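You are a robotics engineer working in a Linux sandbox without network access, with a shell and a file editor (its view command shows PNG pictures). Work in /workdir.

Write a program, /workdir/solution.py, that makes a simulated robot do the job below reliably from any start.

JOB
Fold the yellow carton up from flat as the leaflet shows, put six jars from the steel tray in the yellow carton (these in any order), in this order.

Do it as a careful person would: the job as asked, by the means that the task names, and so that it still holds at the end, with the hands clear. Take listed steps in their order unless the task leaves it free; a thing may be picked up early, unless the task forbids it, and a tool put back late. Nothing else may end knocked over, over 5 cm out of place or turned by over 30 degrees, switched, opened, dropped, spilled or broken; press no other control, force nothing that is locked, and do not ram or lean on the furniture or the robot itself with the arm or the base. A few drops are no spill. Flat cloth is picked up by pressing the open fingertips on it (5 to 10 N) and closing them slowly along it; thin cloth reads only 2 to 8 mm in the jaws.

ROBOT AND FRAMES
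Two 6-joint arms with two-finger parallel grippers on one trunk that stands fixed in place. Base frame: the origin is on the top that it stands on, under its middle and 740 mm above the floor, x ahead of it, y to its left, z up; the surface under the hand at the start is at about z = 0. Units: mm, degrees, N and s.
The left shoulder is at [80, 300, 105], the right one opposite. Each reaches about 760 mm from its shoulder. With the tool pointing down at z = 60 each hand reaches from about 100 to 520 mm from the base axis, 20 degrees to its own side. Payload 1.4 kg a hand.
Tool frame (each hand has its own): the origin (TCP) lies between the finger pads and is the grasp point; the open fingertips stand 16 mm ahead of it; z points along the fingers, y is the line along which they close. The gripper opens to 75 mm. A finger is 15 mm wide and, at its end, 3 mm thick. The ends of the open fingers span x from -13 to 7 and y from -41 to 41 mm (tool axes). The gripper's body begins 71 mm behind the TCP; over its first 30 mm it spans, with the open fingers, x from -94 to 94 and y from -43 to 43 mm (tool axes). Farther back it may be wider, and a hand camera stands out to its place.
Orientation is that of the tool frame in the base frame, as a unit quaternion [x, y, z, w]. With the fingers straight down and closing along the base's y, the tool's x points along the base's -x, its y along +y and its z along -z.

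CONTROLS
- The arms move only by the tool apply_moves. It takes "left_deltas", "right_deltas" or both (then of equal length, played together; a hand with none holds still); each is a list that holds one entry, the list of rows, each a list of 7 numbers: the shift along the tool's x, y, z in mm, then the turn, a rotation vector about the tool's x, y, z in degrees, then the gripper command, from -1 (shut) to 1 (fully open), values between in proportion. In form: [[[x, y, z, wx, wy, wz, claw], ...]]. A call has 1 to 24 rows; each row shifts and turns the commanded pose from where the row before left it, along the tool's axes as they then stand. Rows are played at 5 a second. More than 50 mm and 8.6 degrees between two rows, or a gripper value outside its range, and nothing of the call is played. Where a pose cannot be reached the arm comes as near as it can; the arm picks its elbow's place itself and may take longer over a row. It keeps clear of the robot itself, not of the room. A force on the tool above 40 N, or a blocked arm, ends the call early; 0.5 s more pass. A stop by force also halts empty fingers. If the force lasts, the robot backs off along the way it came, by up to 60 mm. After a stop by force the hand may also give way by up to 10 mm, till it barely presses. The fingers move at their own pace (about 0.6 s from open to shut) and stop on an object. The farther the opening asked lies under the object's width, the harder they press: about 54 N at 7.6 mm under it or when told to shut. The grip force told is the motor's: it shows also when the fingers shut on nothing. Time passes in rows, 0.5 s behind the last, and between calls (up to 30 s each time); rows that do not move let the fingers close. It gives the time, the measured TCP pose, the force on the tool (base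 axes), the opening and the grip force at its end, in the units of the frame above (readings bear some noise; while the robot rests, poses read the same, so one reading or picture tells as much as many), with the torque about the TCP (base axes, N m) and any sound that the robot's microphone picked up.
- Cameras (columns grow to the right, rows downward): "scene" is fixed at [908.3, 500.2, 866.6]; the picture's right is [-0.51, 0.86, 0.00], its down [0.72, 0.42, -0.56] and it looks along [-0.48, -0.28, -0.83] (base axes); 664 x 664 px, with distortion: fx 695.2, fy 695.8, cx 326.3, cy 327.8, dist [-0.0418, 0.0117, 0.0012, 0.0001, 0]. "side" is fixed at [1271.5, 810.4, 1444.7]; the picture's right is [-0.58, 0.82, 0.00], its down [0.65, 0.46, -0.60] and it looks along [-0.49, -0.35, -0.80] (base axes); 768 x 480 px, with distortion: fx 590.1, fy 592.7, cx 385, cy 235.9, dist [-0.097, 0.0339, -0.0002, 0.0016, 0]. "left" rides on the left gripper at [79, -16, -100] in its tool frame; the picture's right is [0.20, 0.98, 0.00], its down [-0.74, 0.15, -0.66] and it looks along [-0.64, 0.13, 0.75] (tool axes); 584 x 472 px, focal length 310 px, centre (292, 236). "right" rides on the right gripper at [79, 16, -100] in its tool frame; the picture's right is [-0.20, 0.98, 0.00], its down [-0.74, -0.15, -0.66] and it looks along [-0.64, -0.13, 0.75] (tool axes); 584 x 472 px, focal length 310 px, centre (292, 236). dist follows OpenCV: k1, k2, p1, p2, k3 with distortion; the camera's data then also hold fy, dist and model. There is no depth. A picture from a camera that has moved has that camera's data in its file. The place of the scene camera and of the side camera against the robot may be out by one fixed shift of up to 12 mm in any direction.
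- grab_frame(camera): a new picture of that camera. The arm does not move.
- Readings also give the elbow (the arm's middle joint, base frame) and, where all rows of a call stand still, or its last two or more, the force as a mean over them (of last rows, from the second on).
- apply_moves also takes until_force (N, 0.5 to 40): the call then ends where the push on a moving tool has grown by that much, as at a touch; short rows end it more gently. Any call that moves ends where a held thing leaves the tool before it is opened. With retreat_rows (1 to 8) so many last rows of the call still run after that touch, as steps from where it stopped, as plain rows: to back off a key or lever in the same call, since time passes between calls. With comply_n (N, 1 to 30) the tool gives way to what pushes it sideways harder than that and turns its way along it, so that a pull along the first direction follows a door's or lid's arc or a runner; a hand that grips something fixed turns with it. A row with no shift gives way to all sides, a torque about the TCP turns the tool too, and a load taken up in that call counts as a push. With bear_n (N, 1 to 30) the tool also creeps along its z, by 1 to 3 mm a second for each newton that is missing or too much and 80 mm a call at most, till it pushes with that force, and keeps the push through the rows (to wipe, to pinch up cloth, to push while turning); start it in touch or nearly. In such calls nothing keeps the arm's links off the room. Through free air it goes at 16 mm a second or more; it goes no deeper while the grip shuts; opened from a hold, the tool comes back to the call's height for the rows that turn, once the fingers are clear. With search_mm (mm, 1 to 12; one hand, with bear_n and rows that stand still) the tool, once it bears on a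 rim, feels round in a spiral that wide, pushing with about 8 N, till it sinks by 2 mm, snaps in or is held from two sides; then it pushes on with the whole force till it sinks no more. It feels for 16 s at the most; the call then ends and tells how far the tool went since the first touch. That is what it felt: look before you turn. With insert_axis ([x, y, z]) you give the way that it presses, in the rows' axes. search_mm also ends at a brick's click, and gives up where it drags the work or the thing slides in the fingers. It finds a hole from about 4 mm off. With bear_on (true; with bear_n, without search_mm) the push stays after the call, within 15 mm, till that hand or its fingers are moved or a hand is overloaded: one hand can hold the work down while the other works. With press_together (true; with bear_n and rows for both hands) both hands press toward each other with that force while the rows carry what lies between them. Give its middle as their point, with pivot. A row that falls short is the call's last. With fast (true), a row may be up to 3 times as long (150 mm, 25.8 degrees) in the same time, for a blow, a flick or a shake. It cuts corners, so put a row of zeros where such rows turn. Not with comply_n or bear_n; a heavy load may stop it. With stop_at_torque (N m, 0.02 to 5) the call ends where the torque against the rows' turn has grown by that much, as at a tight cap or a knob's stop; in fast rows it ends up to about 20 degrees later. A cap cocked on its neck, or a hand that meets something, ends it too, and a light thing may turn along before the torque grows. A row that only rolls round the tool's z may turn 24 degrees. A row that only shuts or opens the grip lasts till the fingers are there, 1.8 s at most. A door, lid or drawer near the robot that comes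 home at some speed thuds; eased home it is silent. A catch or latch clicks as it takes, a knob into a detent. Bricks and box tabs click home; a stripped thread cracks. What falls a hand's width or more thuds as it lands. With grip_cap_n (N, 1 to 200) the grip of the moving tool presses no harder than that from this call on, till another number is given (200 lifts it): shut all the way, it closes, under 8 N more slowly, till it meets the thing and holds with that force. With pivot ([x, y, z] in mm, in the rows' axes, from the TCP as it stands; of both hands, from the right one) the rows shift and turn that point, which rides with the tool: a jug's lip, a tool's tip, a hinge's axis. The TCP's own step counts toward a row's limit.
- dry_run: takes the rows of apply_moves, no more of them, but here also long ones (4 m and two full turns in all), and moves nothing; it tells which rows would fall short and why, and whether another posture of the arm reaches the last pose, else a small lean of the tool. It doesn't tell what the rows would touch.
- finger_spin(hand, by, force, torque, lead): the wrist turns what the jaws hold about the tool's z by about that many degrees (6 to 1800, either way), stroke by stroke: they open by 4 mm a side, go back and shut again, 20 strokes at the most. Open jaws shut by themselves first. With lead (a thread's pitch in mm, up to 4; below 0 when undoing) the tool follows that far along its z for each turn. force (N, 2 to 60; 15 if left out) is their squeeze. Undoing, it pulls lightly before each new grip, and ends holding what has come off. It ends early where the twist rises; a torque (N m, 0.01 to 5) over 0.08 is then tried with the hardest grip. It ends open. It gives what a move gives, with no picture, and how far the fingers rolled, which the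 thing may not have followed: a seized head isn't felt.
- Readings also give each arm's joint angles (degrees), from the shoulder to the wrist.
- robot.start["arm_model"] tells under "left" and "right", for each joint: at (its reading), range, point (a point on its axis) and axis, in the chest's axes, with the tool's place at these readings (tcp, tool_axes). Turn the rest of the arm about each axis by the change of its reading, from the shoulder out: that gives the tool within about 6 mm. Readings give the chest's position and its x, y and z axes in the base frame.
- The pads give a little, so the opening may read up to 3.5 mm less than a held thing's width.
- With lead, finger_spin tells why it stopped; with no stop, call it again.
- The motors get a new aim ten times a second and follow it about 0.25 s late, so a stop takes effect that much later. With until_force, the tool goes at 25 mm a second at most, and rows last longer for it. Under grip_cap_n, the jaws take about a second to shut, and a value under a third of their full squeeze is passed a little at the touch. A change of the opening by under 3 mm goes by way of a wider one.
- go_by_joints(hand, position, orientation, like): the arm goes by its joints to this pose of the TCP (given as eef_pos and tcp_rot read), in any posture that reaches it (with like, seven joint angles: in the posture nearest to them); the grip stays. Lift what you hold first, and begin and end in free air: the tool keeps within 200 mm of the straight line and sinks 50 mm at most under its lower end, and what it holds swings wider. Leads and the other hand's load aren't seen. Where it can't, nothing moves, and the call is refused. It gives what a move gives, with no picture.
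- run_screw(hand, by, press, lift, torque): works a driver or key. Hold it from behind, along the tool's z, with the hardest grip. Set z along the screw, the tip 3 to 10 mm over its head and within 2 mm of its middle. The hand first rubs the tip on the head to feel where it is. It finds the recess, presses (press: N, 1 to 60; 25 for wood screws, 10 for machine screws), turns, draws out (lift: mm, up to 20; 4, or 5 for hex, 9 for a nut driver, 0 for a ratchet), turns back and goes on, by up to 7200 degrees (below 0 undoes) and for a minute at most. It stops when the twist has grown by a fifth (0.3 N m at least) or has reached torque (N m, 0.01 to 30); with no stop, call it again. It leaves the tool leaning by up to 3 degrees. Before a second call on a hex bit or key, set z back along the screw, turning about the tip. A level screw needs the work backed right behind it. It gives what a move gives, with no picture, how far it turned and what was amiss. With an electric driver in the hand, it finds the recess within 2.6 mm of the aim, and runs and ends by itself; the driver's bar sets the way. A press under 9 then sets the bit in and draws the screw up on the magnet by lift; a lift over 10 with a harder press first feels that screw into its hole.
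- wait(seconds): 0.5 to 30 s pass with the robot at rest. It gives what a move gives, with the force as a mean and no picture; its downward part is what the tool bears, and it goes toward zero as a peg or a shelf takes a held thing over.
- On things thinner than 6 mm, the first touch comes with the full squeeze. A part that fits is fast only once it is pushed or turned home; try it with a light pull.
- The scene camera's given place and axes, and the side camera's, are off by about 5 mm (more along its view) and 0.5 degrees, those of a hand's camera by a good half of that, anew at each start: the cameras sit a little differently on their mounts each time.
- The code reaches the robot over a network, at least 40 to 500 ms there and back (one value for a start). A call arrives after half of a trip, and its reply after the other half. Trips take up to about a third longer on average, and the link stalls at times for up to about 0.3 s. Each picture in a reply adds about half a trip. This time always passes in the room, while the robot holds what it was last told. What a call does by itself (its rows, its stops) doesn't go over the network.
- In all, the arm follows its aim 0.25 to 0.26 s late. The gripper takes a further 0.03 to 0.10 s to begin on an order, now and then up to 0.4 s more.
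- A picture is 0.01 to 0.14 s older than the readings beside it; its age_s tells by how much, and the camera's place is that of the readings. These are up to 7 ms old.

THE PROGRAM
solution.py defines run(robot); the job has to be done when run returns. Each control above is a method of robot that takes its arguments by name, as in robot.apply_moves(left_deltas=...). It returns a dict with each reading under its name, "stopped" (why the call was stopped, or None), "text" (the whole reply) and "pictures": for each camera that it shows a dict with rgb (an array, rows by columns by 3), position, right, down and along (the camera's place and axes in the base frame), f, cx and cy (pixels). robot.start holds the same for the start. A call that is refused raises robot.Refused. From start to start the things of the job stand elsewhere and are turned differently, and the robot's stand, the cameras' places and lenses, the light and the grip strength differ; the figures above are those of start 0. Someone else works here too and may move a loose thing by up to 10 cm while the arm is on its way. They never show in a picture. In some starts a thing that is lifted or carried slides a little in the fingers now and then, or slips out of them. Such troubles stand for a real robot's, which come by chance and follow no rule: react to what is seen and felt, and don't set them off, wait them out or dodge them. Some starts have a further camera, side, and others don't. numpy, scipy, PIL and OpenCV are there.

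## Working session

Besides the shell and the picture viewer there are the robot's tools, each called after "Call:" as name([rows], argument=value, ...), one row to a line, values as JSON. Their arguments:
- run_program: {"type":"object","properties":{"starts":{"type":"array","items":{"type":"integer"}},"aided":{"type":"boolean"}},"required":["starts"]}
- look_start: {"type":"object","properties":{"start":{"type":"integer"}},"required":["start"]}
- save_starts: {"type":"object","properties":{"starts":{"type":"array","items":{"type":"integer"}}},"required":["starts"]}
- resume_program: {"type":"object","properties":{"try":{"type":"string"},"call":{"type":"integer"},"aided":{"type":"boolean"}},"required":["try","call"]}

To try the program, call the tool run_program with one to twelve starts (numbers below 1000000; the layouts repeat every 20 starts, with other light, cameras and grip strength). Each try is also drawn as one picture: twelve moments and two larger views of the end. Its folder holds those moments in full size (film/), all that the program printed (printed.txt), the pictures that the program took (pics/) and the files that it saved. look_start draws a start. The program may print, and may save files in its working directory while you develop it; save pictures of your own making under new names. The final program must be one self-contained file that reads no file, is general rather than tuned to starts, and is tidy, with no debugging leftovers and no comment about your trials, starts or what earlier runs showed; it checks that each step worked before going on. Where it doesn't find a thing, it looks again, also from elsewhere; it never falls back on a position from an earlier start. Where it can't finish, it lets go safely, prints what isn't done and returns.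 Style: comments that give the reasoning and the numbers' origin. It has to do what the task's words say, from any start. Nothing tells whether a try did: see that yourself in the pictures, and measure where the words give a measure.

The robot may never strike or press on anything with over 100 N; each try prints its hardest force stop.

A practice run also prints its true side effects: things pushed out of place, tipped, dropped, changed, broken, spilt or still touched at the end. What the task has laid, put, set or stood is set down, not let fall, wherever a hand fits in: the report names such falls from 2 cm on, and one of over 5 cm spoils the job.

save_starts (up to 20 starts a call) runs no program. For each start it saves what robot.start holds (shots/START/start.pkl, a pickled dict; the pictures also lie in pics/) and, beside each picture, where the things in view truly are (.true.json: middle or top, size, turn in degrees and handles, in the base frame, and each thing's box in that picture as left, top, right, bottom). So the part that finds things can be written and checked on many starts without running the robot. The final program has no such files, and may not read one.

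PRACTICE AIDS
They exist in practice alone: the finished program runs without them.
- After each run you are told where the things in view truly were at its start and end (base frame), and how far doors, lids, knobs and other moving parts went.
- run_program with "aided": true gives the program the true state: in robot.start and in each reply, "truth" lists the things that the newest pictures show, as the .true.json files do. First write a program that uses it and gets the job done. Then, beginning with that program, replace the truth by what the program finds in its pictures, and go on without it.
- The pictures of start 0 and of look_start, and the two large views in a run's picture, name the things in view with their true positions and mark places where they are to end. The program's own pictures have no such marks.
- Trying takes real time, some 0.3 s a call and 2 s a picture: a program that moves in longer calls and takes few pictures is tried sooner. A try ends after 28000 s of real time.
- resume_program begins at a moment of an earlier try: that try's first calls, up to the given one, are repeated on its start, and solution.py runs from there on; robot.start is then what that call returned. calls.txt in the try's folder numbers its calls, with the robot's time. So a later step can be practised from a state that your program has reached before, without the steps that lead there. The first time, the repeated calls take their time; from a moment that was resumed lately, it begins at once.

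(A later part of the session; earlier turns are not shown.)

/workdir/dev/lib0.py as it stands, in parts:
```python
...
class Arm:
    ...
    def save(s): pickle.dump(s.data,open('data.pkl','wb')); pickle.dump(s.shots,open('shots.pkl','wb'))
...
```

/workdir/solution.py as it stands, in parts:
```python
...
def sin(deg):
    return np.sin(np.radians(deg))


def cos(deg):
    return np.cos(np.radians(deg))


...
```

Call:
run_program(starts=[1010,1011,1012,1013,1014,1015,1016,1017,1018,1019], aided=false)

```text
start 1010: the program ran to its end; ended at 568 s after 283 calls; force stops 0; side effects: none; picture: runs/048_start1010/film.png
truly, at the start (base frame, mm): yellow carton middle [358.0, 188.0, 2.0], turned -177.0 degrees; jar middle [760.0, 158.0, 54.0], turned -175.0 degrees; yellow carton inside top [358.0, 184.0, 3.0], turned -177.0 degrees; jar middle [697.0, 263.0, 54.0], turned 160.0 degrees; jar middle [676.0, 178.0, 54.0], turned 169.0 degrees; jar middle [781.0, 243.0, 54.0], turned 177.0 degrees; jar middle [656.0, 92.0, 54.0], turned 174.0 degrees; jar middle [739.0, 72.0, 54.0], turned 152.0 degrees; yellow carton front wall middle [352.0, 306.0, 2.0], turned to 0.0 degrees (shut 90.0, open 0.0); yellow carton left front ear middle [521.0, 313.0, 2.0], turned to 0.0 degrees (shut 90.0, open 0.0); yellow carton left outer wall middle [515.0, 196.0, 2.0], turned to 0.0 degrees (shut 90.0, open 0.0); yellow carton left wall top middle [545.0, 197.0, 2.0], turned to 0.0 degrees (shut 90.0, open 0.0); leaflet middle [329.0, -86.0, 133.0], turned -178.0 degrees; yellow carton left inner wall middle [574.0, 199.0, 2.0], turned to 0.0 degrees (shut 90.0, open 0.0); yellow carton right front ear middle [183.0, 296.0, 2.0], turned to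 0.0 degrees (shut 90.0, open 0.0); yellow carton back wall middle [364.0, 70.0, 2.0], turned to 0.0 degrees (shut 90.0, open 0.0)
truly, at the end (base frame, mm): yellow carton middle [337.0, 234.0, 2.0], turned 90.0 degrees; jar middle [281.0, 315.0, 53.0], turned -175.0 degrees; yellow carton inside top [333.0, 234.0, 3.0], turned 90.0 degrees; jar middle [277.0, 240.0, 53.0], turned -179.0 degrees; jar middle [285.0, 163.0, 53.0], turned 132.0 degrees; jar middle [365.0, 312.0, 53.0], turned 166.0 degrees; jar middle [381.0, 164.0, 53.0], turned -178.0 degrees; jar middle [374.0, 241.0, 53.0], turned 136.0 degrees; yellow carton right back ear middle [287.0, 362.0, 30.0], turned to 89.7 degrees (shut 90.0, open 0.0); leaflet middle [329.0, -86.0, 133.0], turned -178.0 degrees; yellow carton back wall middle [244.0, 235.0, 28.0], turned to 86.2 degrees (shut 90.0, open 0.0); yellow carton right wall top middle [338.0, 362.0, 55.0], turned to 80.3 degrees (shut 90.0, open 0.0); yellow carton right outer wall middle [338.0, 365.0, 28.0], turned to 89.5 degrees (shut 90.0, open 0.0); yellow carton right inner wall middle [338.0, 358.0, 30.0], turned to 98.8 degrees (shut 90.0, open 0.0); yellow carton right front ear middle [390.0, 361.0, 29.0], turned to 89.7 degrees (shut 90.0, open 0.0); yellow carton left back ear middle [285.0, 107.0, 30.0], turned to 89.7 degrees (shut 90.0, open 0.0)
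truly, parts that move: yellow carton front wall turns from 90 (shut) to 0 (open) degrees: 0 at the start, 0 to 140.4 on the way, 86.2 at the end; yellow carton left front ear turns from 90 (shut) to 0 (open) degrees: 0 at the start, -8.7 to 155 on the way, 89.7 at the end; yellow carton left outer wall turns from 90 (shut) to 0 (open) degrees: 0 at the start, 0 to 92.2 on the way, 89.5 at the end; yellow carton left wall top turns from 90 (shut) to 0 (open) degrees: 0 at the start, 0 to 91 on the way, 80.1 at the end; yellow carton left inner wall turns from 90 (shut) to 0 (open) degrees: 0 at the start, -0.4 to 108.5 on the way, 99 at the end; yellow carton right front ear turns from 90 (shut) to 0 (open) degrees: 0 at the start, -8.7 to 151.7 on the way, 89.7 at the end; yellow carton back wall turns from 90 (shut) to 0 (open) degrees: 0 at the start, -0.1 to 142.7 on the way, 86.2 at the end; yellow carton right outer wall turns from 90 (shut) to 0 (open) degrees: 0 at the start, 0 to 90.4 on the way, 89.5 at the end
The carton is folded and the six jars stand in it.

start 1011: the program ran to its end; ended at 548 s after 259 calls; force stops 0; side effects: none; picture: runs/048_start1011/film.png
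truly, at the start (base frame, mm): yellow carton middle [290.0, 155.0, 2.0], turned -172.0 degrees; jar middle [609.0, 82.0, 54.0], turned -99.0 degrees; yellow carton inside top [290.0, 151.0, 3.0], turned -172.0 degrees; jar middle [697.0, 77.0, 54.0], turned -90.0 degrees; jar middle [789.0, 158.0, 54.0], turned -107.0 degrees; jar middle [784.0, 72.0, 54.0], turned -85.0 degrees; jar middle [613.0, 168.0, 54.0], turned -82.0 degrees; jar middle [701.0, 163.0, 54.0], turned -74.0 degrees; yellow carton left front ear middle [440.0, 295.0, 2.0], turned to 0.0 degrees (shut 90.0, open 0.0); yellow carton left outer wall middle [445.0, 178.0, 2.0], turned to 0.0 degrees (shut 90.0, open 0.0); yellow carton front wall middle [273.0, 272.0, 2.0], turned to 0.0 degrees (shut 90.0, open 0.0); yellow carton left wall top middle [475.0, 182.0, 2.0], turned to 0.0 degrees (shut 90.0, open 0.0); yellow carton left inner wall middle [504.0, 186.0, 2.0], turned to 0.0 degrees (shut 90.0, open 0.0); leaflet middle [360.0, -102.0, 133.0], turned 180.0 degrees; yellow carton left back ear middle [474.0, 64.0, 2.0], turned to 0.0 degrees (shut 90.0, open 0.0); yellow carton back wall middle [307.0, 38.0, 2.0], turned to 0.0 degrees (shut 90.0, open 0.0)
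truly, at the end (base frame, mm): yellow carton middle [325.0, 201.0, 2.0], turned 68.0 degrees; jar middle [360.0, 186.0, 53.0], turned -135.0 degrees; jar middle [281.0, 217.0, 53.0], turned -111.0 degrees; jar middle [251.0, 148.0, 53.0], turned -125.0 degrees; jar middle [310.0, 290.0, 53.0], turned -94.0 degrees; jar middle [330.0, 115.0, 53.0], turned -108.0 degrees; jar middle [384.0, 261.0, 53.0], turned -135.0 degrees; leaflet middle [360.0, -104.0, 133.0], turned 179.0 degrees; yellow carton back wall middle [238.0, 236.0, 28.0], turned to 86.4 degrees (shut 90.0, open 0.0); yellow carton right back ear middle [325.0, 338.0, 29.0], turned to 89.7 degrees (shut 90.0, open 0.0); yellow carton right wall top middle [373.0, 319.0, 55.0], turned to 81.2 degrees (shut 90.0, open 0.0); yellow carton right inner wall middle [371.0, 315.0, 29.0], turned to 98.0 degrees (shut 90.0, open 0.0); yellow carton right outer wall middle [374.0, 322.0, 28.0], turned to 89.5 degrees (shut 90.0, open 0.0); yellow carton left back ear middle [229.0, 102.0, 29.0], turned to 89.7 degrees (shut 90.0, open 0.0); yellow carton right front ear middle [420.0, 299.0, 30.0], turned to 89.7 degrees (shut 90.0, open 0.0); yellow carton left wall top middle [276.0, 82.0, 55.0], turned to 79.7 degrees (shut 90.0, open 0.0)
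truly, parts that move: yellow carton left front ear turns from 90 (shut) to 0 (open) degrees: 0 at the start, -6.6 to 150.8 on the way, 89.7 at the end; yellow carton left outer wall turns from 90 (shut) to 0 (open) degrees: 0 at the start, 0 to 93.3 on the way, 89.5 at the end; yellow carton front wall turns from 90 (shut) to 0 (open) degrees: 0 at the start, 0 to 139.1 on the way, 86.1 at the end; yellow carton left wall top turns from 90 (shut) to 0 (open) degrees: 0 at the start, -0.2 to 95.4 on the way, 79.7 at the end; yellow carton left inner wall turns from 90 (shut) to 0 (open) degrees: 0 at the start, 0 to 109.8 on the way, 99.4 at the end; yellow carton left back ear turns from 90 (shut) to 0 (open) degrees: 0 at the start, -1 to 150.7 on the way, 89.7 at the end; yellow carton back wall turns from 90 (shut) to 0 (open) degrees: 0 at the start, -0.1 to 136 on the way, 86.4 at the end; yellow carton right outer wall turns from 90 (shut) to 0 (open) degrees: 0 at the start, -0.1 to 91.4 on the way, 89.5 at the end
The carton is folded and the six jars stand in it.

start 1012: the program ran to its end; ended at 582 s after 274 calls; force stops 0; side effects: none; picture: runs/048_start1012/film.png
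truly, at the start (base frame, mm): yellow carton middle [310.0, 212.0, 2.0], turned 174.0 degrees; jar middle [713.0, 252.0, 54.0], turned -170.0 degrees; yellow carton inside top [309.0, 208.0, 3.0], turned 174.0 degrees; jar middle [625.0, 77.0, 54.0], turned -173.0 degrees; jar middle [627.0, 253.0, 54.0], turned 173.0 degrees; jar middle [626.0, 165.0, 54.0], turned -178.0 degrees; jar middle [712.0, 164.0, 54.0], turned -162.0 degrees; jar middle [711.0, 76.0, 54.0], turned 165.0 degrees; yellow carton front wall middle [321.0, 330.0, 2.0], turned to 0.0 degrees (shut 90.0, open 0.0); yellow carton left front ear middle [489.0, 312.0, 2.0], turned to 0.0 degrees (shut 90.0, open 0.0); yellow carton left outer wall middle [466.0, 197.0, 2.0], turned to 0.0 degrees (shut 90.0, open 0.0); yellow carton left wall top middle [496.0, 194.0, 2.0], turned to 0.0 degrees (shut 90.0, open 0.0); yellow carton left inner wall middle [525.0, 191.0, 2.0], turned to 0.0 degrees (shut 90.0, open 0.0); leaflet middle [315.0, -97.0, 133.0], turned -174.0 degrees; yellow carton back wall middle [298.0, 95.0, 2.0], turned to 0.0 degrees (shut 90.0, open 0.0); yellow carton left back ear middle [466.0, 80.0, 2.0], turned to 0.0 degrees (shut 90.0, open 0.0)
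truly, at the end (base frame, mm): yellow carton middle [329.0, 226.0, 2.0], turned 83.0 degrees; jar middle [287.0, 308.0, 53.0], turned 174.0 degrees; yellow carton inside top [325.0, 227.0, 3.0], turned 83.0 degrees; jar middle [277.0, 229.0, 53.0], turned 163.0 degrees; jar middle [270.0, 156.0, 53.0], turned 172.0 degrees; jar middle [369.0, 295.0, 53.0], turned 154.0 degrees; jar middle [355.0, 146.0, 53.0], turned -147.0 degrees; jar middle [372.0, 213.0, 53.0], turned 117.0 degrees; yellow carton right back ear middle [293.0, 359.0, 30.0], turned to 89.7 degrees (shut 90.0, open 0.0); leaflet middle [315.0, -97.0, 133.0], turned -174.0 degrees; yellow carton back wall middle [236.0, 238.0, 28.0], turned to 86.1 degrees (shut 90.0, open 0.0); yellow carton right wall top middle [345.0, 353.0, 55.0], turned to 80.5 degrees (shut 90.0, open 0.0); yellow carton right outer wall middle [345.0, 356.0, 28.0], turned to 89.5 degrees (shut 90.0, open 0.0); yellow carton right inner wall middle [344.0, 349.0, 30.0], turned to 98.6 degrees (shut 90.0, open 0.0); yellow carton right front ear middle [396.0, 347.0, 30.0], turned to 89.7 degrees (shut 90.0, open 0.0); yellow carton left back ear middle [262.0, 106.0, 30.0], turned to 89.7 degrees (shut 90.0, open 0.0)
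truly, parts that move: yellow carton front wall turns from 90 (shut) to 0 (open) degrees: 0 at the start, 0 to 135.4 on the way, 86 at the end; yellow carton left front ear turns from 90 (shut) to 0 (open) degrees: 0 at the start, -1.4 to 154.7 on the way, 89.7 at the end; yellow carton left outer wall turns from 90 (shut) to 0 (open) degrees: 0 at the start, -0.1 to 94.5 on the way, 89.5 at the end; yellow carton left wall top turns from 90 (shut) to 0 (open) degrees: 0 at the start, 0 to 96.1 on the way, 79.6 at the end; yellow carton left inner wall turns from 90 (shut) to 0 (open) degrees: 0 at the start, 0 to 110.3 on the way, 99.5 at the end; yellow carton back wall turns from 90 (shut) to 0 (open) degrees: 0 at the start, -0.1 to 140.6 on the way, 86.1 at the end; yellow carton left back ear turns from 90 (shut) to 0 (open) degrees: 0 at the start, -4 to 147.2 on the way, 89.7 at the end; yellow carton right outer wall turns from 90 (shut) to 0 (open) degrees: 0 at the start, 0 to 92.4 on the way, 89.5 at the end
The carton is folded and the six jars stand in it.

start 1013: the program ran to its end; ended at 522 s after 242 calls; force stops 0; side effects: none; picture: runs/048_start1013/film.png
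truly, at the start (base frame, mm): yellow carton middle [359.0, 233.0, 2.0], turned -166.0 degrees; jar middle [788.0, 121.0, 54.0], turned 171.0 degrees; yellow carton inside top [360.0, 229.0, 3.0], turned -166.0 degrees; jar middle [780.0, 209.0, 54.0], turned -156.0 degrees; jar middle [772.0, 296.0, 54.0], turned -164.0 degrees; jar middle [686.0, 289.0, 54.0], turned 179.0 degrees; jar middle [702.0, 114.0, 54.0], turned -167.0 degrees; jar middle [694.0, 201.0, 54.0], turned -172.0 degrees; yellow carton front wall middle [329.0, 347.0, 2.0], turned to 0.0 degrees (shut 90.0, open 0.0); yellow carton left outer wall middle [511.0, 272.0, 2.0], turned to 0.0 degrees (shut 90.0, open 0.0); yellow carton left front ear middle [494.0, 388.0, 2.0], turned to 0.0 degrees (shut 90.0, open 0.0); yellow carton left wall top middle [540.0, 279.0, 2.0], turned to 0.0 degrees (shut 90.0, open 0.0); yellow carton left inner wall middle [569.0, 287.0, 2.0], turned to 0.0 degrees (shut 90.0, open 0.0); yellow carton back wall middle [388.0, 118.0, 2.0], turned to 0.0 degrees (shut 90.0, open 0.0); leaflet middle [389.0, -91.0, 133.0], turned -179.0 degrees; yellow carton left back ear middle [551.0, 162.0, 2.0], turned to 0.0 degrees (shut 90.0, open 0.0)
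truly, at the end (base frame, mm): yellow carton middle [348.0, 207.0, 2.0], turned 90.0 degrees; jar middle [299.0, 287.0, 53.0], turned 170.0 degrees; yellow carton inside top [344.0, 207.0, 3.0], turned 90.0 degrees; jar middle [300.0, 208.0, 53.0], turned 171.0 degrees; jar middle [292.0, 137.0, 53.0], turned 171.0 degrees; jar middle [376.0, 288.0, 53.0], turned -161.0 degrees; jar middle [377.0, 209.0, 53.0], turned -179.0 degrees; jar middle [376.0, 131.0, 53.0], turned -156.0 degrees; leaflet middle [389.0, -91.0, 133.0], turned -179.0 degrees; yellow carton right back ear middle [298.0, 335.0, 30.0], turned to 89.7 degrees (shut 90.0, open 0.0); yellow carton back wall middle [255.0, 208.0, 28.0], turned to 86.1 degrees (shut 90.0, open 0.0); yellow carton right wall top middle [349.0, 335.0, 55.0], turned to 80.3 degrees (shut 90.0, open 0.0); yellow carton right outer wall middle [349.0, 338.0, 28.0], turned to 89.5 degrees (shut 90.0, open 0.0); yellow carton right inner wall middle [349.0, 331.0, 30.0], turned to 98.8 degrees (shut 90.0, open 0.0); yellow carton right front ear middle [401.0, 334.0, 30.0], turned to 89.7 degrees (shut 90.0, open 0.0); yellow carton left back ear middle [296.0, 80.0, 30.0], turned to 89.7 degrees (shut 90.0, open 0.0)
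truly, parts that move: yellow carton front wall turns from 90 (shut) to 0 (open) degrees: 0 at the start, 0 to 137.8 on the way, 86 at the end; yellow carton left outer wall turns from 90 (shut) to 0 (open) degrees: 0 at the start, 0 to 93.4 on the way, 89.5 at the end; yellow carton left front ear turns from 90 (shut) to 0 (open) degrees: 0 at the start, -4.5 to 153.6 on the way, 89.7 at the end; yellow carton left wall top turns from 90 (shut) to 0 (open) degrees: 0 at the start, -0.3 to 94.5 on the way, 81 at the end; yellow carton left inner wall turns from 90 (shut) to 0 (open) degrees: 0 at the start, 0 to 108.7 on the way, 98.1 at the end; yellow carton back wall turns from 90 (shut) to 0 (open) degrees: 0 at the start, -0.1 to 140.8 on the way, 86.1 at the end; yellow carton left back ear turns from 90 (shut) to 0 (open) degrees: 0 at the start, -9.6 to 149.7 on the way, 89.7 at the end; yellow carton right outer wall turns from 90 (shut) to 0 (open) degrees: 0 at the start, 0 to 92.2 on the way, 89.5 at the end
The carton is folded and the six jars stand in it.

start 1014: the program ran to its end; ended at 529 s after 255 calls; force stops 0; side effects: none; picture: runs/048_start1014/film.png
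truly, at the start (base frame, mm): yellow carton middle [296.0, 192.0, 2.0], turned -177.0 degrees; jar middle [773.0, 90.0, 54.0], turned 176.0 degrees; yellow carton inside top [297.0, 188.0, 3.0], turned -177.0 degrees; jar middle [673.0, 162.0, 54.0], turned -167.0 degrees; jar middle [658.0, 249.0, 54.0], turned -176.0 degrees; jar middle [743.0, 264.0, 54.0], turned -159.0 degrees; jar middle [688.0, 76.0, 54.0], turned -162.0 degrees; jar middle [758.0, 177.0, 54.0], turned -151.0 degrees; yellow carton left front ear middle [458.0, 319.0, 2.0], turned to 0.0 degrees (shut 90.0, open 0.0); yellow carton front wall middle [290.0, 310.0, 2.0], turned to 0.0 degrees (shut 90.0, open 0.0); yellow carton left outer wall middle [454.0, 201.0, 2.0], turned to 0.0 degrees (shut 90.0, open 0.0); yellow carton left wall top middle [484.0, 203.0, 2.0], turned to 0.0 degrees (shut 90.0, open 0.0); yellow carton left inner wall middle [513.0, 205.0, 2.0], turned to 0.0 degrees (shut 90.0, open 0.0); leaflet middle [330.0, -89.0, 133.0], turned -176.0 degrees; yellow carton left back ear middle [472.0, 86.0, 2.0], turned to 0.0 degrees (shut 90.0, open 0.0); yellow carton back wall middle [303.0, 74.0, 2.0], turned to 0.0 degrees (shut 90.0, open 0.0)
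truly, at the end (base frame, mm): yellow carton middle [327.0, 212.0, 2.0], turned 75.0 degrees; jar middle [283.0, 225.0, 53.0], turned 168.0 degrees; yellow carton inside top [323.0, 213.0, 3.0], turned 75.0 degrees; jar middle [302.0, 302.0, 53.0], turned -162.0 degrees; jar middle [260.0, 150.0, 53.0], turned 172.0 degrees; jar middle [355.0, 206.0, 53.0], turned -175.0 degrees; jar middle [374.0, 282.0, 53.0], turned 168.0 degrees; jar middle [339.0, 129.0, 53.0], turned -165.0 degrees; yellow carton back wall middle [237.0, 236.0, 28.0], turned to 87.3 degrees (shut 90.0, open 0.0); yellow carton right back ear middle [310.0, 348.0, 29.0], turned to 89.7 degrees (shut 90.0, open 0.0); leaflet middle [330.0, -89.0, 133.0], turned -176.0 degrees; yellow carton right wall top middle [360.0, 336.0, 55.0], turned to 80.6 degrees (shut 90.0, open 0.0); yellow carton right inner wall middle [359.0, 332.0, 30.0], turned to 98.5 degrees (shut 90.0, open 0.0); yellow carton right outer wall middle [360.0, 339.0, 28.0], turned to 89.5 degrees (shut 90.0, open 0.0); yellow carton right front ear middle [409.0, 322.0, 30.0], turned to 89.7 degrees (shut 90.0, open 0.0); yellow carton left back ear middle [245.0, 102.0, 29.0], turned to 89.7 degrees (shut 90.0, open 0.0)
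truly, parts that move: yellow carton left front ear turns from 90 (shut) to 0 (open) degrees: 0 at the start, -5.2 to 153.1 on the way, 89.7 at the end; yellow carton front wall turns from 90 (shut) to 0 (open) degrees: 0 at the start, 0 to 138.3 on the way, 86 at the end; yellow carton left outer wall turns from 90 (shut) to 0 (open) degrees: 0 at the start, 0 to 93.5 on the way, 89.5 at the end; yellow carton left wall top turns from 90 (shut) to 0 (open) degrees: 0 at the start, 0 to 96.6 on the way, 80 at the end; yellow carton left inner wall turns from 90 (shut) to 0 (open) degrees: 0 at the start, 0 to 108.8 on the way, 99.1 at the end; yellow carton left back ear turns from 90 (shut) to 0 (open) degrees: 0 at the start, -0.8 to 151.6 on the way, 89.7 at the end; yellow carton back wall turns from 90 (shut) to 0 (open) degrees: 0 at the start, -0.1 to 140.3 on the way, 87.3 at the end; yellow carton right outer wall turns from 90 (shut) to 0 (open) degrees: 0 at the start, 0 to 90.5 on the way, 89.5 at the end
The carton is folded and the six jars stand in it.

start 1015: the program ran to its end; ended at 558 s after 265 calls; force stops 0; side effects: none; picture: runs/048_start1015/film.png
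truly, at the start (base frame, mm): yellow carton middle [288.0, 236.0, 2.0], turned -180.0 degrees; jar middle [710.0, 135.0, 54.0], turned -161.0 degrees; yellow carton inside top [288.0, 232.0, 3.0], turned -180.0 degrees; jar middle [624.0, 47.0, 54.0], turned -172.0 degrees; jar middle [624.0, 135.0, 54.0], turned -177.0 degrees; jar middle [710.0, 47.0, 54.0], turned 166.0 degrees; jar middle [624.0, 223.0, 54.0], turned 174.0 degrees; jar middle [710.0, 223.0, 54.0], turned -169.0 degrees; yellow carton left outer wall middle [445.0, 237.0, 2.0], turned to 0.0 degrees (shut 90.0, open 0.0); yellow carton left front ear middle [456.0, 354.0, 2.0], turned to 0.0 degrees (shut 90.0, open 0.0); yellow carton left wall top middle [475.0, 237.0, 2.0], turned to 0.0 degrees (shut 90.0, open 0.0); yellow carton front wall middle [287.0, 354.0, 2.0], turned to 0.0 degrees (shut 90.0, open 0.0); yellow carton left inner wall middle [505.0, 237.0, 2.0], turned to 0.0 degrees (shut 90.0, open 0.0); leaflet middle [380.0, -115.0, 133.0], turned 180.0 degrees; yellow carton left back ear middle [457.0, 120.0, 2.0], turned to 0.0 degrees (shut 90.0, open 0.0); yellow carton back wall middle [288.0, 118.0, 2.0], turned to 0.0 degrees (shut 90.0, open 0.0)
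truly, at the end (base frame, mm): yellow carton middle [337.0, 230.0, 2.0], turned 83.0 degrees; jar middle [283.0, 238.0, 53.0], turned 160.0 degrees; yellow carton inside top [333.0, 231.0, 3.0], turned 83.0 degrees; jar middle [296.0, 314.0, 53.0], turned -153.0 degrees; jar middle [275.0, 161.0, 53.0], turned 177.0 degrees; jar middle [378.0, 305.0, 53.0], turned 158.0 degrees; jar middle [370.0, 226.0, 53.0], turned 175.0 degrees; jar middle [355.0, 150.0, 53.0], turned -168.0 degrees; leaflet middle [380.0, -115.0, 133.0], turned 180.0 degrees; yellow carton right back ear middle [303.0, 363.0, 29.0], turned to 89.7 degrees (shut 90.0, open 0.0); yellow carton back wall middle [245.0, 242.0, 28.0], turned to 87.5 degrees (shut 90.0, open 0.0); yellow carton right wall top middle [354.0, 357.0, 55.0], turned to 81.4 degrees (shut 90.0, open 0.0); yellow carton right inner wall middle [353.0, 353.0, 29.0], turned to 97.8 degrees (shut 90.0, open 0.0); yellow carton right outer wall middle [354.0, 360.0, 28.0], turned to 89.5 degrees (shut 90.0, open 0.0); yellow carton right front ear middle [404.0, 350.0, 28.0], turned to 89.7 degrees (shut 90.0, open 0.0); yellow carton left back ear middle [270.0, 110.0, 29.0], turned to 89.7 degrees (shut 90.0, open 0.0)
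truly, parts that move: yellow carton left outer wall turns from 90 (shut) to 0 (open) degrees: 0 at the start, 0 to 94.5 on the way, 89.6 at the end; yellow carton left front ear turns from 90 (shut) to 0 (open) degrees: 0 at the start, -2.4 to 152 on the way, 89.7 at the end; yellow carton left wall top turns from 90 (shut) to 0 (open) degrees: 0 at the start, 0 to 96.6 on the way, 79.3 at the end; yellow carton front wall turns from 90 (shut) to 0 (open) degrees: 0 at the start, 0 to 136.3 on the way, 88.1 at the end; yellow carton left inner wall turns from 90 (shut) to 0 (open) degrees: 0 at the start, 0 to 112.8 on the way, 99.8 at the end; yellow carton left back ear turns from 90 (shut) to 0 (open) degrees: 0 at the start, -1.1 to 144 on the way, 89.7 at the end; yellow carton back wall turns from 90 (shut) to 0 (open) degrees: 0 at the start, -0.1 to 135.7 on the way, 87.5 at the end; yellow carton right outer wall turns from 90 (shut) to 0 (open) degrees: 0 at the start, -0.1 to 91.9 on the way, 89.5 at the end
The carton is folded and the six jars stand in it.

start 1016: the program ran to its end; ended at 494 s after 242 calls; force stops 0; side effects: none; picture: runs/048_start1016/film.png
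truly, at the start (base frame, mm): yellow carton middle [299.0, 199.0, 2.0], turned 174.0 degrees; jar middle [621.0, 194.0, 54.0], turned 14.0 degrees; yellow carton inside top [298.0, 195.0, 3.0], turned 174.0 degrees; jar middle [707.0, 187.0, 54.0], turned -2.0 degrees; jar middle [699.0, 99.0, 54.0], turned -11.0 degrees; jar middle [629.0, 282.0, 54.0], turned -19.0 degrees; jar middle [613.0, 107.0, 54.0], turned 6.0 degrees; jar middle [715.0, 274.0, 54.0], turned 3.0 degrees; yellow carton left front ear middle [480.0, 296.0, 2.0], turned to 0.0 degrees (shut 90.0, open 0.0); yellow carton front wall middle [312.0, 316.0, 2.0], turned to 0.0 degrees (shut 90.0, open 0.0); yellow carton left outer wall middle [455.0, 181.0, 2.0], turned to 0.0 degrees (shut 90.0, open 0.0); yellow carton left wall top middle [485.0, 178.0, 2.0], turned to 0.0 degrees (shut 90.0, open 0.0); leaflet middle [353.0, -113.0, 133.0], turned 176.0 degrees; yellow carton left inner wall middle [514.0, 175.0, 2.0], turned to 0.0 degrees (shut 90.0, open 0.0); yellow carton left back ear middle [454.0, 64.0, 2.0], turned to 0.0 degrees (shut 90.0, open 0.0); yellow carton back wall middle [285.0, 81.0, 2.0], turned to 0.0 degrees (shut 90.0, open 0.0)
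truly, at the end (base frame, mm): yellow carton middle [360.0, 209.0, 2.0], turned 91.0 degrees; jar middle [313.0, 285.0, 53.0], turned -20.0 degrees; yellow carton inside top [356.0, 209.0, 3.0], turned 91.0 degrees; jar middle [315.0, 208.0, 53.0], turned -4.0 degrees; jar middle [310.0, 135.0, 53.0], turned -6.0 degrees; jar middle [397.0, 284.0, 53.0], turned -16.0 degrees; jar middle [397.0, 210.0, 53.0], turned 13.0 degrees; jar middle [392.0, 131.0, 53.0], turned 30.0 degrees; leaflet middle [353.0, -113.0, 133.0], turned 176.0 degrees; yellow carton right back ear middle [306.0, 336.0, 30.0], turned to 89.7 degrees (shut 90.0, open 0.0); yellow carton right wall top middle [358.0, 336.0, 55.0], turned to 80.3 degrees (shut 90.0, open 0.0); yellow carton back wall middle [267.0, 207.0, 28.0], turned to 86.1 degrees (shut 90.0, open 0.0); yellow carton right outer wall middle [358.0, 340.0, 28.0], turned to 89.5 degrees (shut 90.0, open 0.0); yellow carton right inner wall middle [358.0, 333.0, 30.0], turned to 98.8 degrees (shut 90.0, open 0.0); yellow carton right front ear middle [410.0, 337.0, 30.0], turned to 89.7 degrees (shut 90.0, open 0.0); yellow carton left wall top middle [362.0, 81.0, 55.0], turned to 79.6 degrees (shut 90.0, open 0.0)
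truly, parts that move: yellow carton left front ear turns from 90 (shut) to 0 (open) degrees: 0 at the start, -7 to 152.3 on the way, 89.7 at the end; yellow carton front wall turns from 90 (shut) to 0 (open) degrees: 0 at the start, 0 to 139.6 on the way, 86.1 at the end; yellow carton left outer wall turns from 90 (shut) to 0 (open) degrees: 0 at the start, -0.1 to 93.6 on the way, 89.5 at the end; yellow carton left wall top turns from 90 (shut) to 0 (open) degrees: 0 at the start, 0 to 94.7 on the way, 79.6 at the end; yellow carton left inner wall turns from 90 (shut) to 0 (open) degrees: 0 at the start, 0 to 111.4 on the way, 99.5 at the end; yellow carton left back ear turns from 90 (shut) to 0 (open) degrees: 0 at the start, -0.8 to 144.8 on the way, 89.7 at the end; yellow carton back wall turns from 90 (shut) to 0 (open) degrees: 0 at the start, -0.1 to 140.2 on the way, 86.1 at the end; yellow carton right outer wall turns from 90 (shut) to 0 (open) degrees: 0 at the start, -0.1 to 92.8 on the way, 89.5 at the end
The carton is folded and the six jars stand in it.

start 1017: the program ran to its end; ended at 548 s after 275 calls; force stops 0; side effects: none; picture: runs/048_start1017/film.png
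truly, at the start (base frame, mm): yellow carton middle [314.0, 231.0, 2.0], turned 169.0 degrees; jar middle [679.0, 297.0, 54.0], turned -13.0 degrees; yellow carton inside top [313.0, 227.0, 3.0], turned 169.0 degrees; jar middle [683.0, 121.0, 54.0], turned 12.0 degrees; jar middle [767.0, 210.0, 54.0], turned 4.0 degrees; jar middle [681.0, 209.0, 54.0], turned 20.0 degrees; jar middle [765.0, 298.0, 54.0], turned 9.0 degrees; jar middle [769.0, 122.0, 54.0], turned -5.0 degrees; yellow carton front wall middle [336.0, 347.0, 2.0], turned to 0.0 degrees (shut 90.0, open 0.0); yellow carton left front ear middle [502.0, 314.0, 2.0], turned to 0.0 degrees (shut 90.0, open 0.0); yellow carton left outer wall middle [469.0, 201.0, 2.0], turned to 0.0 degrees (shut 90.0, open 0.0); yellow carton left wall top middle [498.0, 196.0, 2.0], turned to 0.0 degrees (shut 90.0, open 0.0); yellow carton left inner wall middle [527.0, 190.0, 2.0], turned to 0.0 degrees (shut 90.0, open 0.0); leaflet middle [437.0, -106.0, 133.0], turned -164.0 degrees; yellow carton back wall middle [292.0, 115.0, 2.0], turned to 0.0 degrees (shut 90.0, open 0.0); yellow carton left back ear middle [458.0, 84.0, 2.0], turned to 0.0 degrees (shut 90.0, open 0.0)
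truly, at the end (base frame, mm): yellow carton middle [351.0, 219.0, 2.0], turned 83.0 degrees; jar middle [300.0, 302.0, 53.0], turned 21.0 degrees; yellow carton inside top [347.0, 220.0, 3.0], turned 83.0 degrees; jar middle [296.0, 227.0, 53.0], turned -38.0 degrees; jar middle [290.0, 152.0, 53.0], turned -10.0 degrees; jar middle [392.0, 292.0, 53.0], turned -31.0 degrees; jar middle [372.0, 138.0, 53.0], turned 10.0 degrees; jar middle [383.0, 217.0, 53.0], turned 0.0 degrees; leaflet middle [437.0, -106.0, 133.0], turned -164.0 degrees; yellow carton right back ear middle [317.0, 352.0, 28.0], turned to 89.7 degrees (shut 90.0, open 0.0); yellow carton back wall middle [260.0, 231.0, 28.0], turned to 89.0 degrees (shut 90.0, open 0.0); yellow carton right wall top middle [367.0, 346.0, 55.0], turned to 81.2 degrees (shut 90.0, open 0.0); yellow carton right outer wall middle [367.0, 349.0, 28.0], turned to 89.5 degrees (shut 90.0, open 0.0); yellow carton right inner wall middle [366.0, 342.0, 29.0], turned to 97.9 degrees (shut 90.0, open 0.0); yellow carton right front ear middle [417.0, 339.0, 29.0], turned to 89.7 degrees (shut 90.0, open 0.0); yellow carton left back ear middle [285.0, 99.0, 28.0], turned to 89.7 degrees (shut 90.0, open 0.0)
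truly, parts that move: yellow carton front wall turns from 90 (shut) to 0 (open) degrees: 0 at the start, 0 to 135.7 on the way, 87.5 at the end; yellow carton left front ear turns from 90 (shut) to 0 (open) degrees: 0 at the start, -1.7 to 152.3 on the way, 89.7 at the end; yellow carton left outer wall turns from 90 (shut) to 0 (open) degrees: 0 at the start, 0 to 93.2 on the way, 89.5 at the end; yellow carton left wall top turns from 90 (shut) to 0 (open) degrees: 0 at the start, 0 to 97.9 on the way, 81.7 at the end; yellow carton left inner wall turns from 90 (shut) to 0 (open) degrees: 0 at the start, 0 to 111.8 on the way, 97.4 at the end; yellow carton back wall turns from 90 (shut) to 0 (open) degrees: 0 at the start, -0.1 to 140.6 on the way, 89 at the end; yellow carton left back ear turns from 90 (shut) to 0 (open) degrees: 0 at the start, -0.7 to 141.3 on the way, 89.7 at the end; yellow carton right outer wall turns from 90 (shut) to 0 (open) degrees: 0 at the start, -0.1 to 92.6 on the way, 89.5 at the end
The carton is folded and the six jars stand in it.

start 1018: the program ran to its end; ended at 616 s after 263 calls; force stops 0; side effects: none; picture: runs/048_start1018/film.png
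truly, at the start (base frame, mm): yellow carton middle [269.0, 191.0, 2.0], turned -178.0 degrees; jar middle [658.0, 1.0, 54.0], turned 161.0 degrees; yellow carton inside top [269.0, 187.0, 3.0], turned -178.0 degrees; jar middle [674.0, 176.0, 54.0], turned -174.0 degrees; jar middle [666.0, 89.0, 54.0], turned -166.0 degrees; jar middle [589.0, 184.0, 54.0], turned 169.0 degrees; jar middle [572.0, 9.0, 54.0], turned -177.0 degrees; jar middle [580.0, 97.0, 54.0], turned 178.0 degrees; yellow carton left front ear middle [433.0, 314.0, 2.0], turned to 0.0 degrees (shut 90.0, open 0.0); yellow carton left outer wall middle [426.0, 197.0, 2.0], turned to 0.0 degrees (shut 90.0, open 0.0); yellow carton left wall top middle [456.0, 198.0, 2.0], turned to 0.0 degrees (shut 90.0, open 0.0); yellow carton left inner wall middle [485.0, 199.0, 2.0], turned to 0.0 degrees (shut 90.0, open 0.0); yellow carton front wall middle [264.0, 309.0, 2.0], turned to 0.0 degrees (shut 90.0, open 0.0); leaflet middle [270.0, -118.0, 133.0], turned 179.0 degrees; yellow carton left back ear middle [442.0, 81.0, 2.0], turned to 0.0 degrees (shut 90.0, open 0.0); yellow carton back wall middle [273.0, 73.0, 2.0], turned to 0.0 degrees (shut 90.0, open 0.0)
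truly, at the end (base frame, mm): yellow carton middle [323.0, 206.0, 2.0], turned 82.0 degrees; jar middle [284.0, 291.0, 53.0], turned 174.0 degrees; yellow carton inside top [319.0, 206.0, 3.0], turned 82.0 degrees; jar middle [273.0, 215.0, 53.0], turned 164.0 degrees; jar middle [261.0, 141.0, 53.0], turned 171.0 degrees; jar middle [363.0, 280.0, 53.0], turned 155.0 degrees; jar middle [343.0, 128.0, 53.0], turned -147.0 degrees; jar middle [363.0, 206.0, 53.0], turned 158.0 degrees; yellow carton right back ear middle [289.0, 339.0, 29.0], turned to 89.7 degrees (shut 90.0, open 0.0); leaflet middle [270.0, -118.0, 133.0], turned 179.0 degrees; yellow carton back wall middle [231.0, 218.0, 28.0], turned to 87.0 degrees (shut 90.0, open 0.0); yellow carton right wall top middle [340.0, 332.0, 55.0], turned to 80.1 degrees (shut 90.0, open 0.0); yellow carton right outer wall middle [341.0, 335.0, 28.0], turned to 89.5 degrees (shut 90.0, open 0.0); yellow carton right inner wall middle [340.0, 328.0, 30.0], turned to 99.0 degrees (shut 90.0, open 0.0); yellow carton right front ear middle [391.0, 325.0, 30.0], turned to 89.7 degrees (shut 90.0, open 0.0); yellow carton left back ear middle [255.0, 86.0, 29.0], turned to 89.7 degrees (shut 90.0, open 0.0)
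truly, parts that move: yellow carton left front ear turns from 90 (shut) to 0 (open) degrees: 0 at the start, -5.8 to 152.8 on the way, 89.7 at the end; yellow carton left outer wall turns from 90 (shut) to 0 (open) degrees: 0 at the start, 0 to 93.8 on the way, 89.5 at the end; yellow carton left wall top turns from 90 (shut) to 0 (open) degrees: 0 at the start, -0.2 to 97.4 on the way, 80.6 at the end; yellow carton left inner wall turns from 90 (shut) to 0 (open) degrees: 0 at the start, 0 to 112.3 on the way, 98.5 at the end; yellow carton front wall turns from 90 (shut) to 0 (open) degrees: 0 at the start, 0 to 138.6 on the way, 86 at the end; yellow carton left back ear turns from 90 (shut) to 0 (open) degrees: 0 at the start, -0.9 to 151.6 on the way, 89.7 at the end; yellow carton back wall turns from 90 (shut) to 0 (open) degrees: 0 at the start, -0.1 to 135.8 on the way, 87 at the end; yellow carton right outer wall turns from 90 (shut) to 0 (open) degrees: 0 at the start, 0 to 92 on the way, 89.5 at the end
The carton is folded and the six jars stand in it.

start 1019: the program ran to its end; ended at 599 s after 279 calls; force stops 0; side effects: none; picture: runs/048_start1019/film.png
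truly, at the start (base frame, mm): yellow carton middle [309.0, 224.0, 2.0], turned 170.0 degrees; jar middle [770.0, 9.0, 54.0], turned -16.0 degrees; yellow carton inside top [308.0, 220.0, 3.0], turned 170.0 degrees; jar middle [785.0, 96.0, 54.0], turned -7.0 degrees; jar middle [801.0, 182.0, 54.0], turned -2.0 degrees; jar middle [685.0, 24.0, 54.0], turned 1.0 degrees; jar middle [716.0, 197.0, 54.0], turned -24.0 degrees; jar middle [701.0, 110.0, 54.0], turned 9.0 degrees; yellow carton front wall middle [329.0, 340.0, 2.0], turned to 0.0 degrees (shut 90.0, open 0.0); yellow carton left front ear middle [495.0, 310.0, 2.0], turned to 0.0 degrees (shut 90.0, open 0.0); yellow carton left outer wall middle [464.0, 197.0, 2.0], turned to 0.0 degrees (shut 90.0, open 0.0); yellow carton left wall top middle [493.0, 192.0, 2.0], turned to 0.0 degrees (shut 90.0, open 0.0); yellow carton left inner wall middle [522.0, 187.0, 2.0], turned to 0.0 degrees (shut 90.0, open 0.0); leaflet middle [382.0, -86.0, 133.0], turned -180.0 degrees; yellow carton back wall middle [288.0, 107.0, 2.0], turned to 0.0 degrees (shut 90.0, open 0.0); yellow carton left back ear middle [455.0, 80.0, 2.0], turned to 0.0 degrees (shut 90.0, open 0.0)
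truly, at the end (base frame, mm): yellow carton middle [362.0, 221.0, 2.0], turned 91.0 degrees; jar middle [316.0, 299.0, 53.0], turned -15.0 degrees; yellow carton inside top [358.0, 221.0, 3.0], turned 91.0 degrees; jar middle [309.0, 224.0, 53.0], turned 10.0 degrees; jar middle [313.0, 148.0, 53.0], turned -3.0 degrees; jar middle [391.0, 302.0, 53.0], turned -27.0 degrees; jar middle [395.0, 144.0, 53.0], turned 20.0 degrees; jar middle [397.0, 227.0, 53.0], turned -23.0 degrees; leaflet middle [382.0, -86.0, 133.0], turned -180.0 degrees; yellow carton right back ear middle [309.0, 348.0, 29.0], turned to 89.7 degrees (shut 90.0, open 0.0); yellow carton back wall middle [269.0, 220.0, 28.0], turned to 86.3 degrees (shut 90.0, open 0.0); yellow carton right wall top middle [361.0, 349.0, 55.0], turned to 80.0 degrees (shut 90.0, open 0.0); yellow carton right outer wall middle [361.0, 352.0, 28.0], turned to 89.5 degrees (shut 90.0, open 0.0); yellow carton right inner wall middle [361.0, 345.0, 30.0], turned to 99.1 degrees (shut 90.0, open 0.0); yellow carton right front ear middle [412.0, 349.0, 29.0], turned to 89.7 degrees (shut 90.0, open 0.0); yellow carton left back ear middle [312.0, 93.0, 29.0], turned to 89.7 degrees (shut 90.0, open 0.0)
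truly, parts that move: yellow carton front wall turns from 90 (shut) to 0 (open) degrees: 0 at the start, 0 to 137.9 on the way, 86.3 at the end; yellow carton left front ear turns from 90 (shut) to 0 (open) degrees: 0 at the start, -4.7 to 152.5 on the way, 89.7 at the end; yellow carton left outer wall turns from 90 (shut) to 0 (open) degrees: 0 at the start, 0 to 94.2 on the way, 89.5 at the end; yellow carton left wall top turns from 90 (shut) to 0 (open) degrees: 0 at the start, 0 to 97.6 on the way, 81 at the end; yellow carton left inner wall turns from 90 (shut) to 0 (open) degrees: 0 at the start, 0 to 108 on the way, 98.1 at the end; yellow carton back wall turns from 90 (shut) to 0 (open) degrees: 0 at the start, -0.1 to 137.4 on the way, 86.3 at the end; yellow carton left back ear turns from 90 (shut) to 0 (open) degrees: 0 at the start, -0.9 to 150.5 on the way, 89.7 at the end; yellow carton right outer wall turns from 90 (shut) to 0 (open) degrees: 0 at the start, 0 to 92.2 on the way, 89.5 at the end
The carton is folded and the six jars stand in it.
```

```bash
cd /workdir; cmp solution.py runs/048_start1019/solution.py && echo same; ls runs/048_start1012/film | tr '\n' ' '; echo; sed -n '200,202p' runs/048_start1012/calls.txt | cut -c1-200; python3 - <<'E'
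import numpy as np, glob
from PIL import Image, ImageDraw
D={1010:((337,234,90),[(281,315),(277,240),(285,163),(365,312),(381,164),(374,241)]),
1011:((325,201,68),[(360,186),(281,217),(251,148),(310,290),(330,115),(384,261)]),
1012:((329,226,83),[(287,308),(277,229),(270,156),(369,295),(355,146),(372,213)]),
1013:((348,207,90),[(299,287),(300,208),(292,137),(376,288),(377,209),(376,131)]),
1014:((327,212,75),[(283,225),(302,302),(260,150),(355,206),(374,282),(339,129)]),
1015:((337,230,83),[(283,238),(296,314),(275,161),(378,305),(370,226),(355,150)]),
1016:((360,209,91),[(313,285),(315,208),(310,135),(397,284),(397,210),(392,131)]),
1017:((351,219,83),[(300,302),(296,227),(290,152),(392,292),(372,138),(383,217)]),
1018:((323,206,82),[(284,291),(273,215),(261,141),(363,280),(343,128),(363,206)]),
1019:((362,221,91),[(316,299),(309,224),(313,148),(391,302),(395,144),(397,227)])}
M=Image.new('RGB',(5*330,2*300))
for k,(n,((x,y,a),J)) in enumerate(D.items()):
    a=np.radians(a); L=(np.array(J)-[x,y])@np.array([[np.cos(a),-np.sin(a)],[np.sin(a),np.cos(a)]])
    print(n,'least room jar-wall',int(([122,90]-abs(L)).min()-26.5),end='; ')
    f=sorted(glob.glob(f'runs/048_start{n}/pics/*scene*.png')+glob.glob(f'runs/048_start{n}/pics/*scene*.jpg'))[-1]
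    im=Image.open(f).convert('RGB'); im.thumbnail((330,300)); ImageDraw.Draw(im).text((3,3),f'{n} {f.split("/")[-1]}',fill='blue'); M.paste(im,(k%5*330,k//5*300))
M.save('ends048.png')
E
```

```text
same
00_0s.png 01_72s.png 02_176s.png 03_267s.png 04_334s.png 05_396s.png 06_454s.png 07_479s.png 08_514s.png 09_539s.png 10_561s.png 11_582s.png 
200 430.4 s apply_moves
201 432.8 s apply_moves
202 433.0 s grab_frame
1010 least room jar-wall 3; 1011 least room jar-wall 14; 1012 least room jar-wall 11; 1013 least room jar-wall 7; 1014 least room jar-wall 14; 1015 least room jar-wall 8; 1016 least room jar-wall 12; 1017 least room jar-wall 2; 1018 least room jar-wall 11; 1019 least room jar-wall 10; 
```

View /workdir/ends048.png

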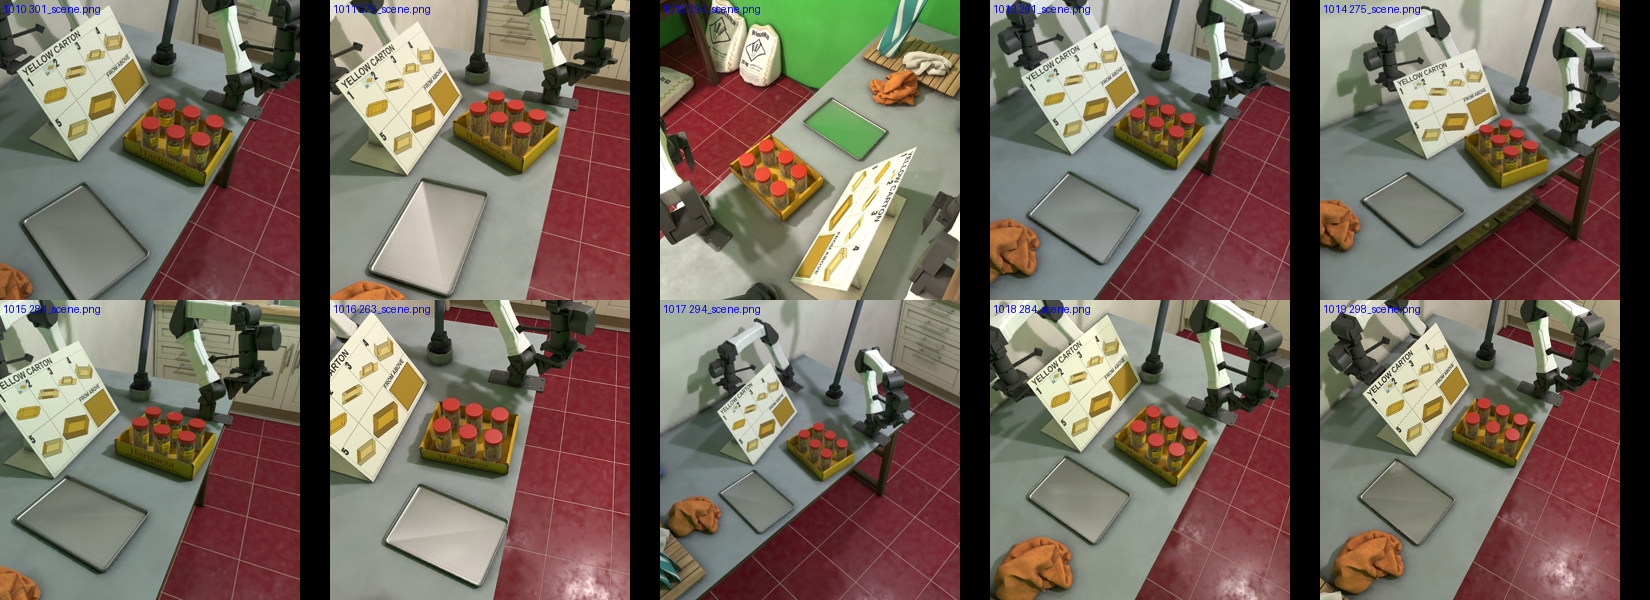

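```bash
cd /workdir; cat runs/048_start10*/calls.txt | cut -d' ' -f4- | sed -E 's/[0-9]+/N/g' | cut -c1-110 | sort | uniq -c; for n in $(seq 1010 1019); do echo -n "$n of $(wc -l < runs/048_start$n/calls.txt): "; grep -i "stop\|left the" runs/048_start$n/calls.txt | cut -d' ' -f1,2 | tr '\n' ';'; echo; done; awk '/FOLDED/{f=1} f' runs/046_start1002/log.txt | grep "plan room\|stopped\|>> move" | tail -6 | cut -c1-110; cmp solution.py final_v1.py && echo "final in place"
```

```text
   1728 apply_moves
    829 grab_frame
     80 wait
1010 of 283: 
1011 of 259: 
1012 of 274: 
1013 of 242: 
1014 of 255: 
1015 of 265: 
1016 of 242: 
1017 of 275: 
1018 of 263: 
1019 of 279: 
  plan room 10 tilt 40 slot [365,138,87] top 208 0.2s
>> move_jar [618,31] @223 cpu37
  plan room 0 tilt 50 slot [383,217,87] top 208 0.1s
  plan room 10 tilt 45 slot [552,216,87] top 160 0.1s
>> move_jar [547,216] @234 cpu38
  plan room 10 tilt 20 slot [378,217,87] top 160 0.1s
final in place
```

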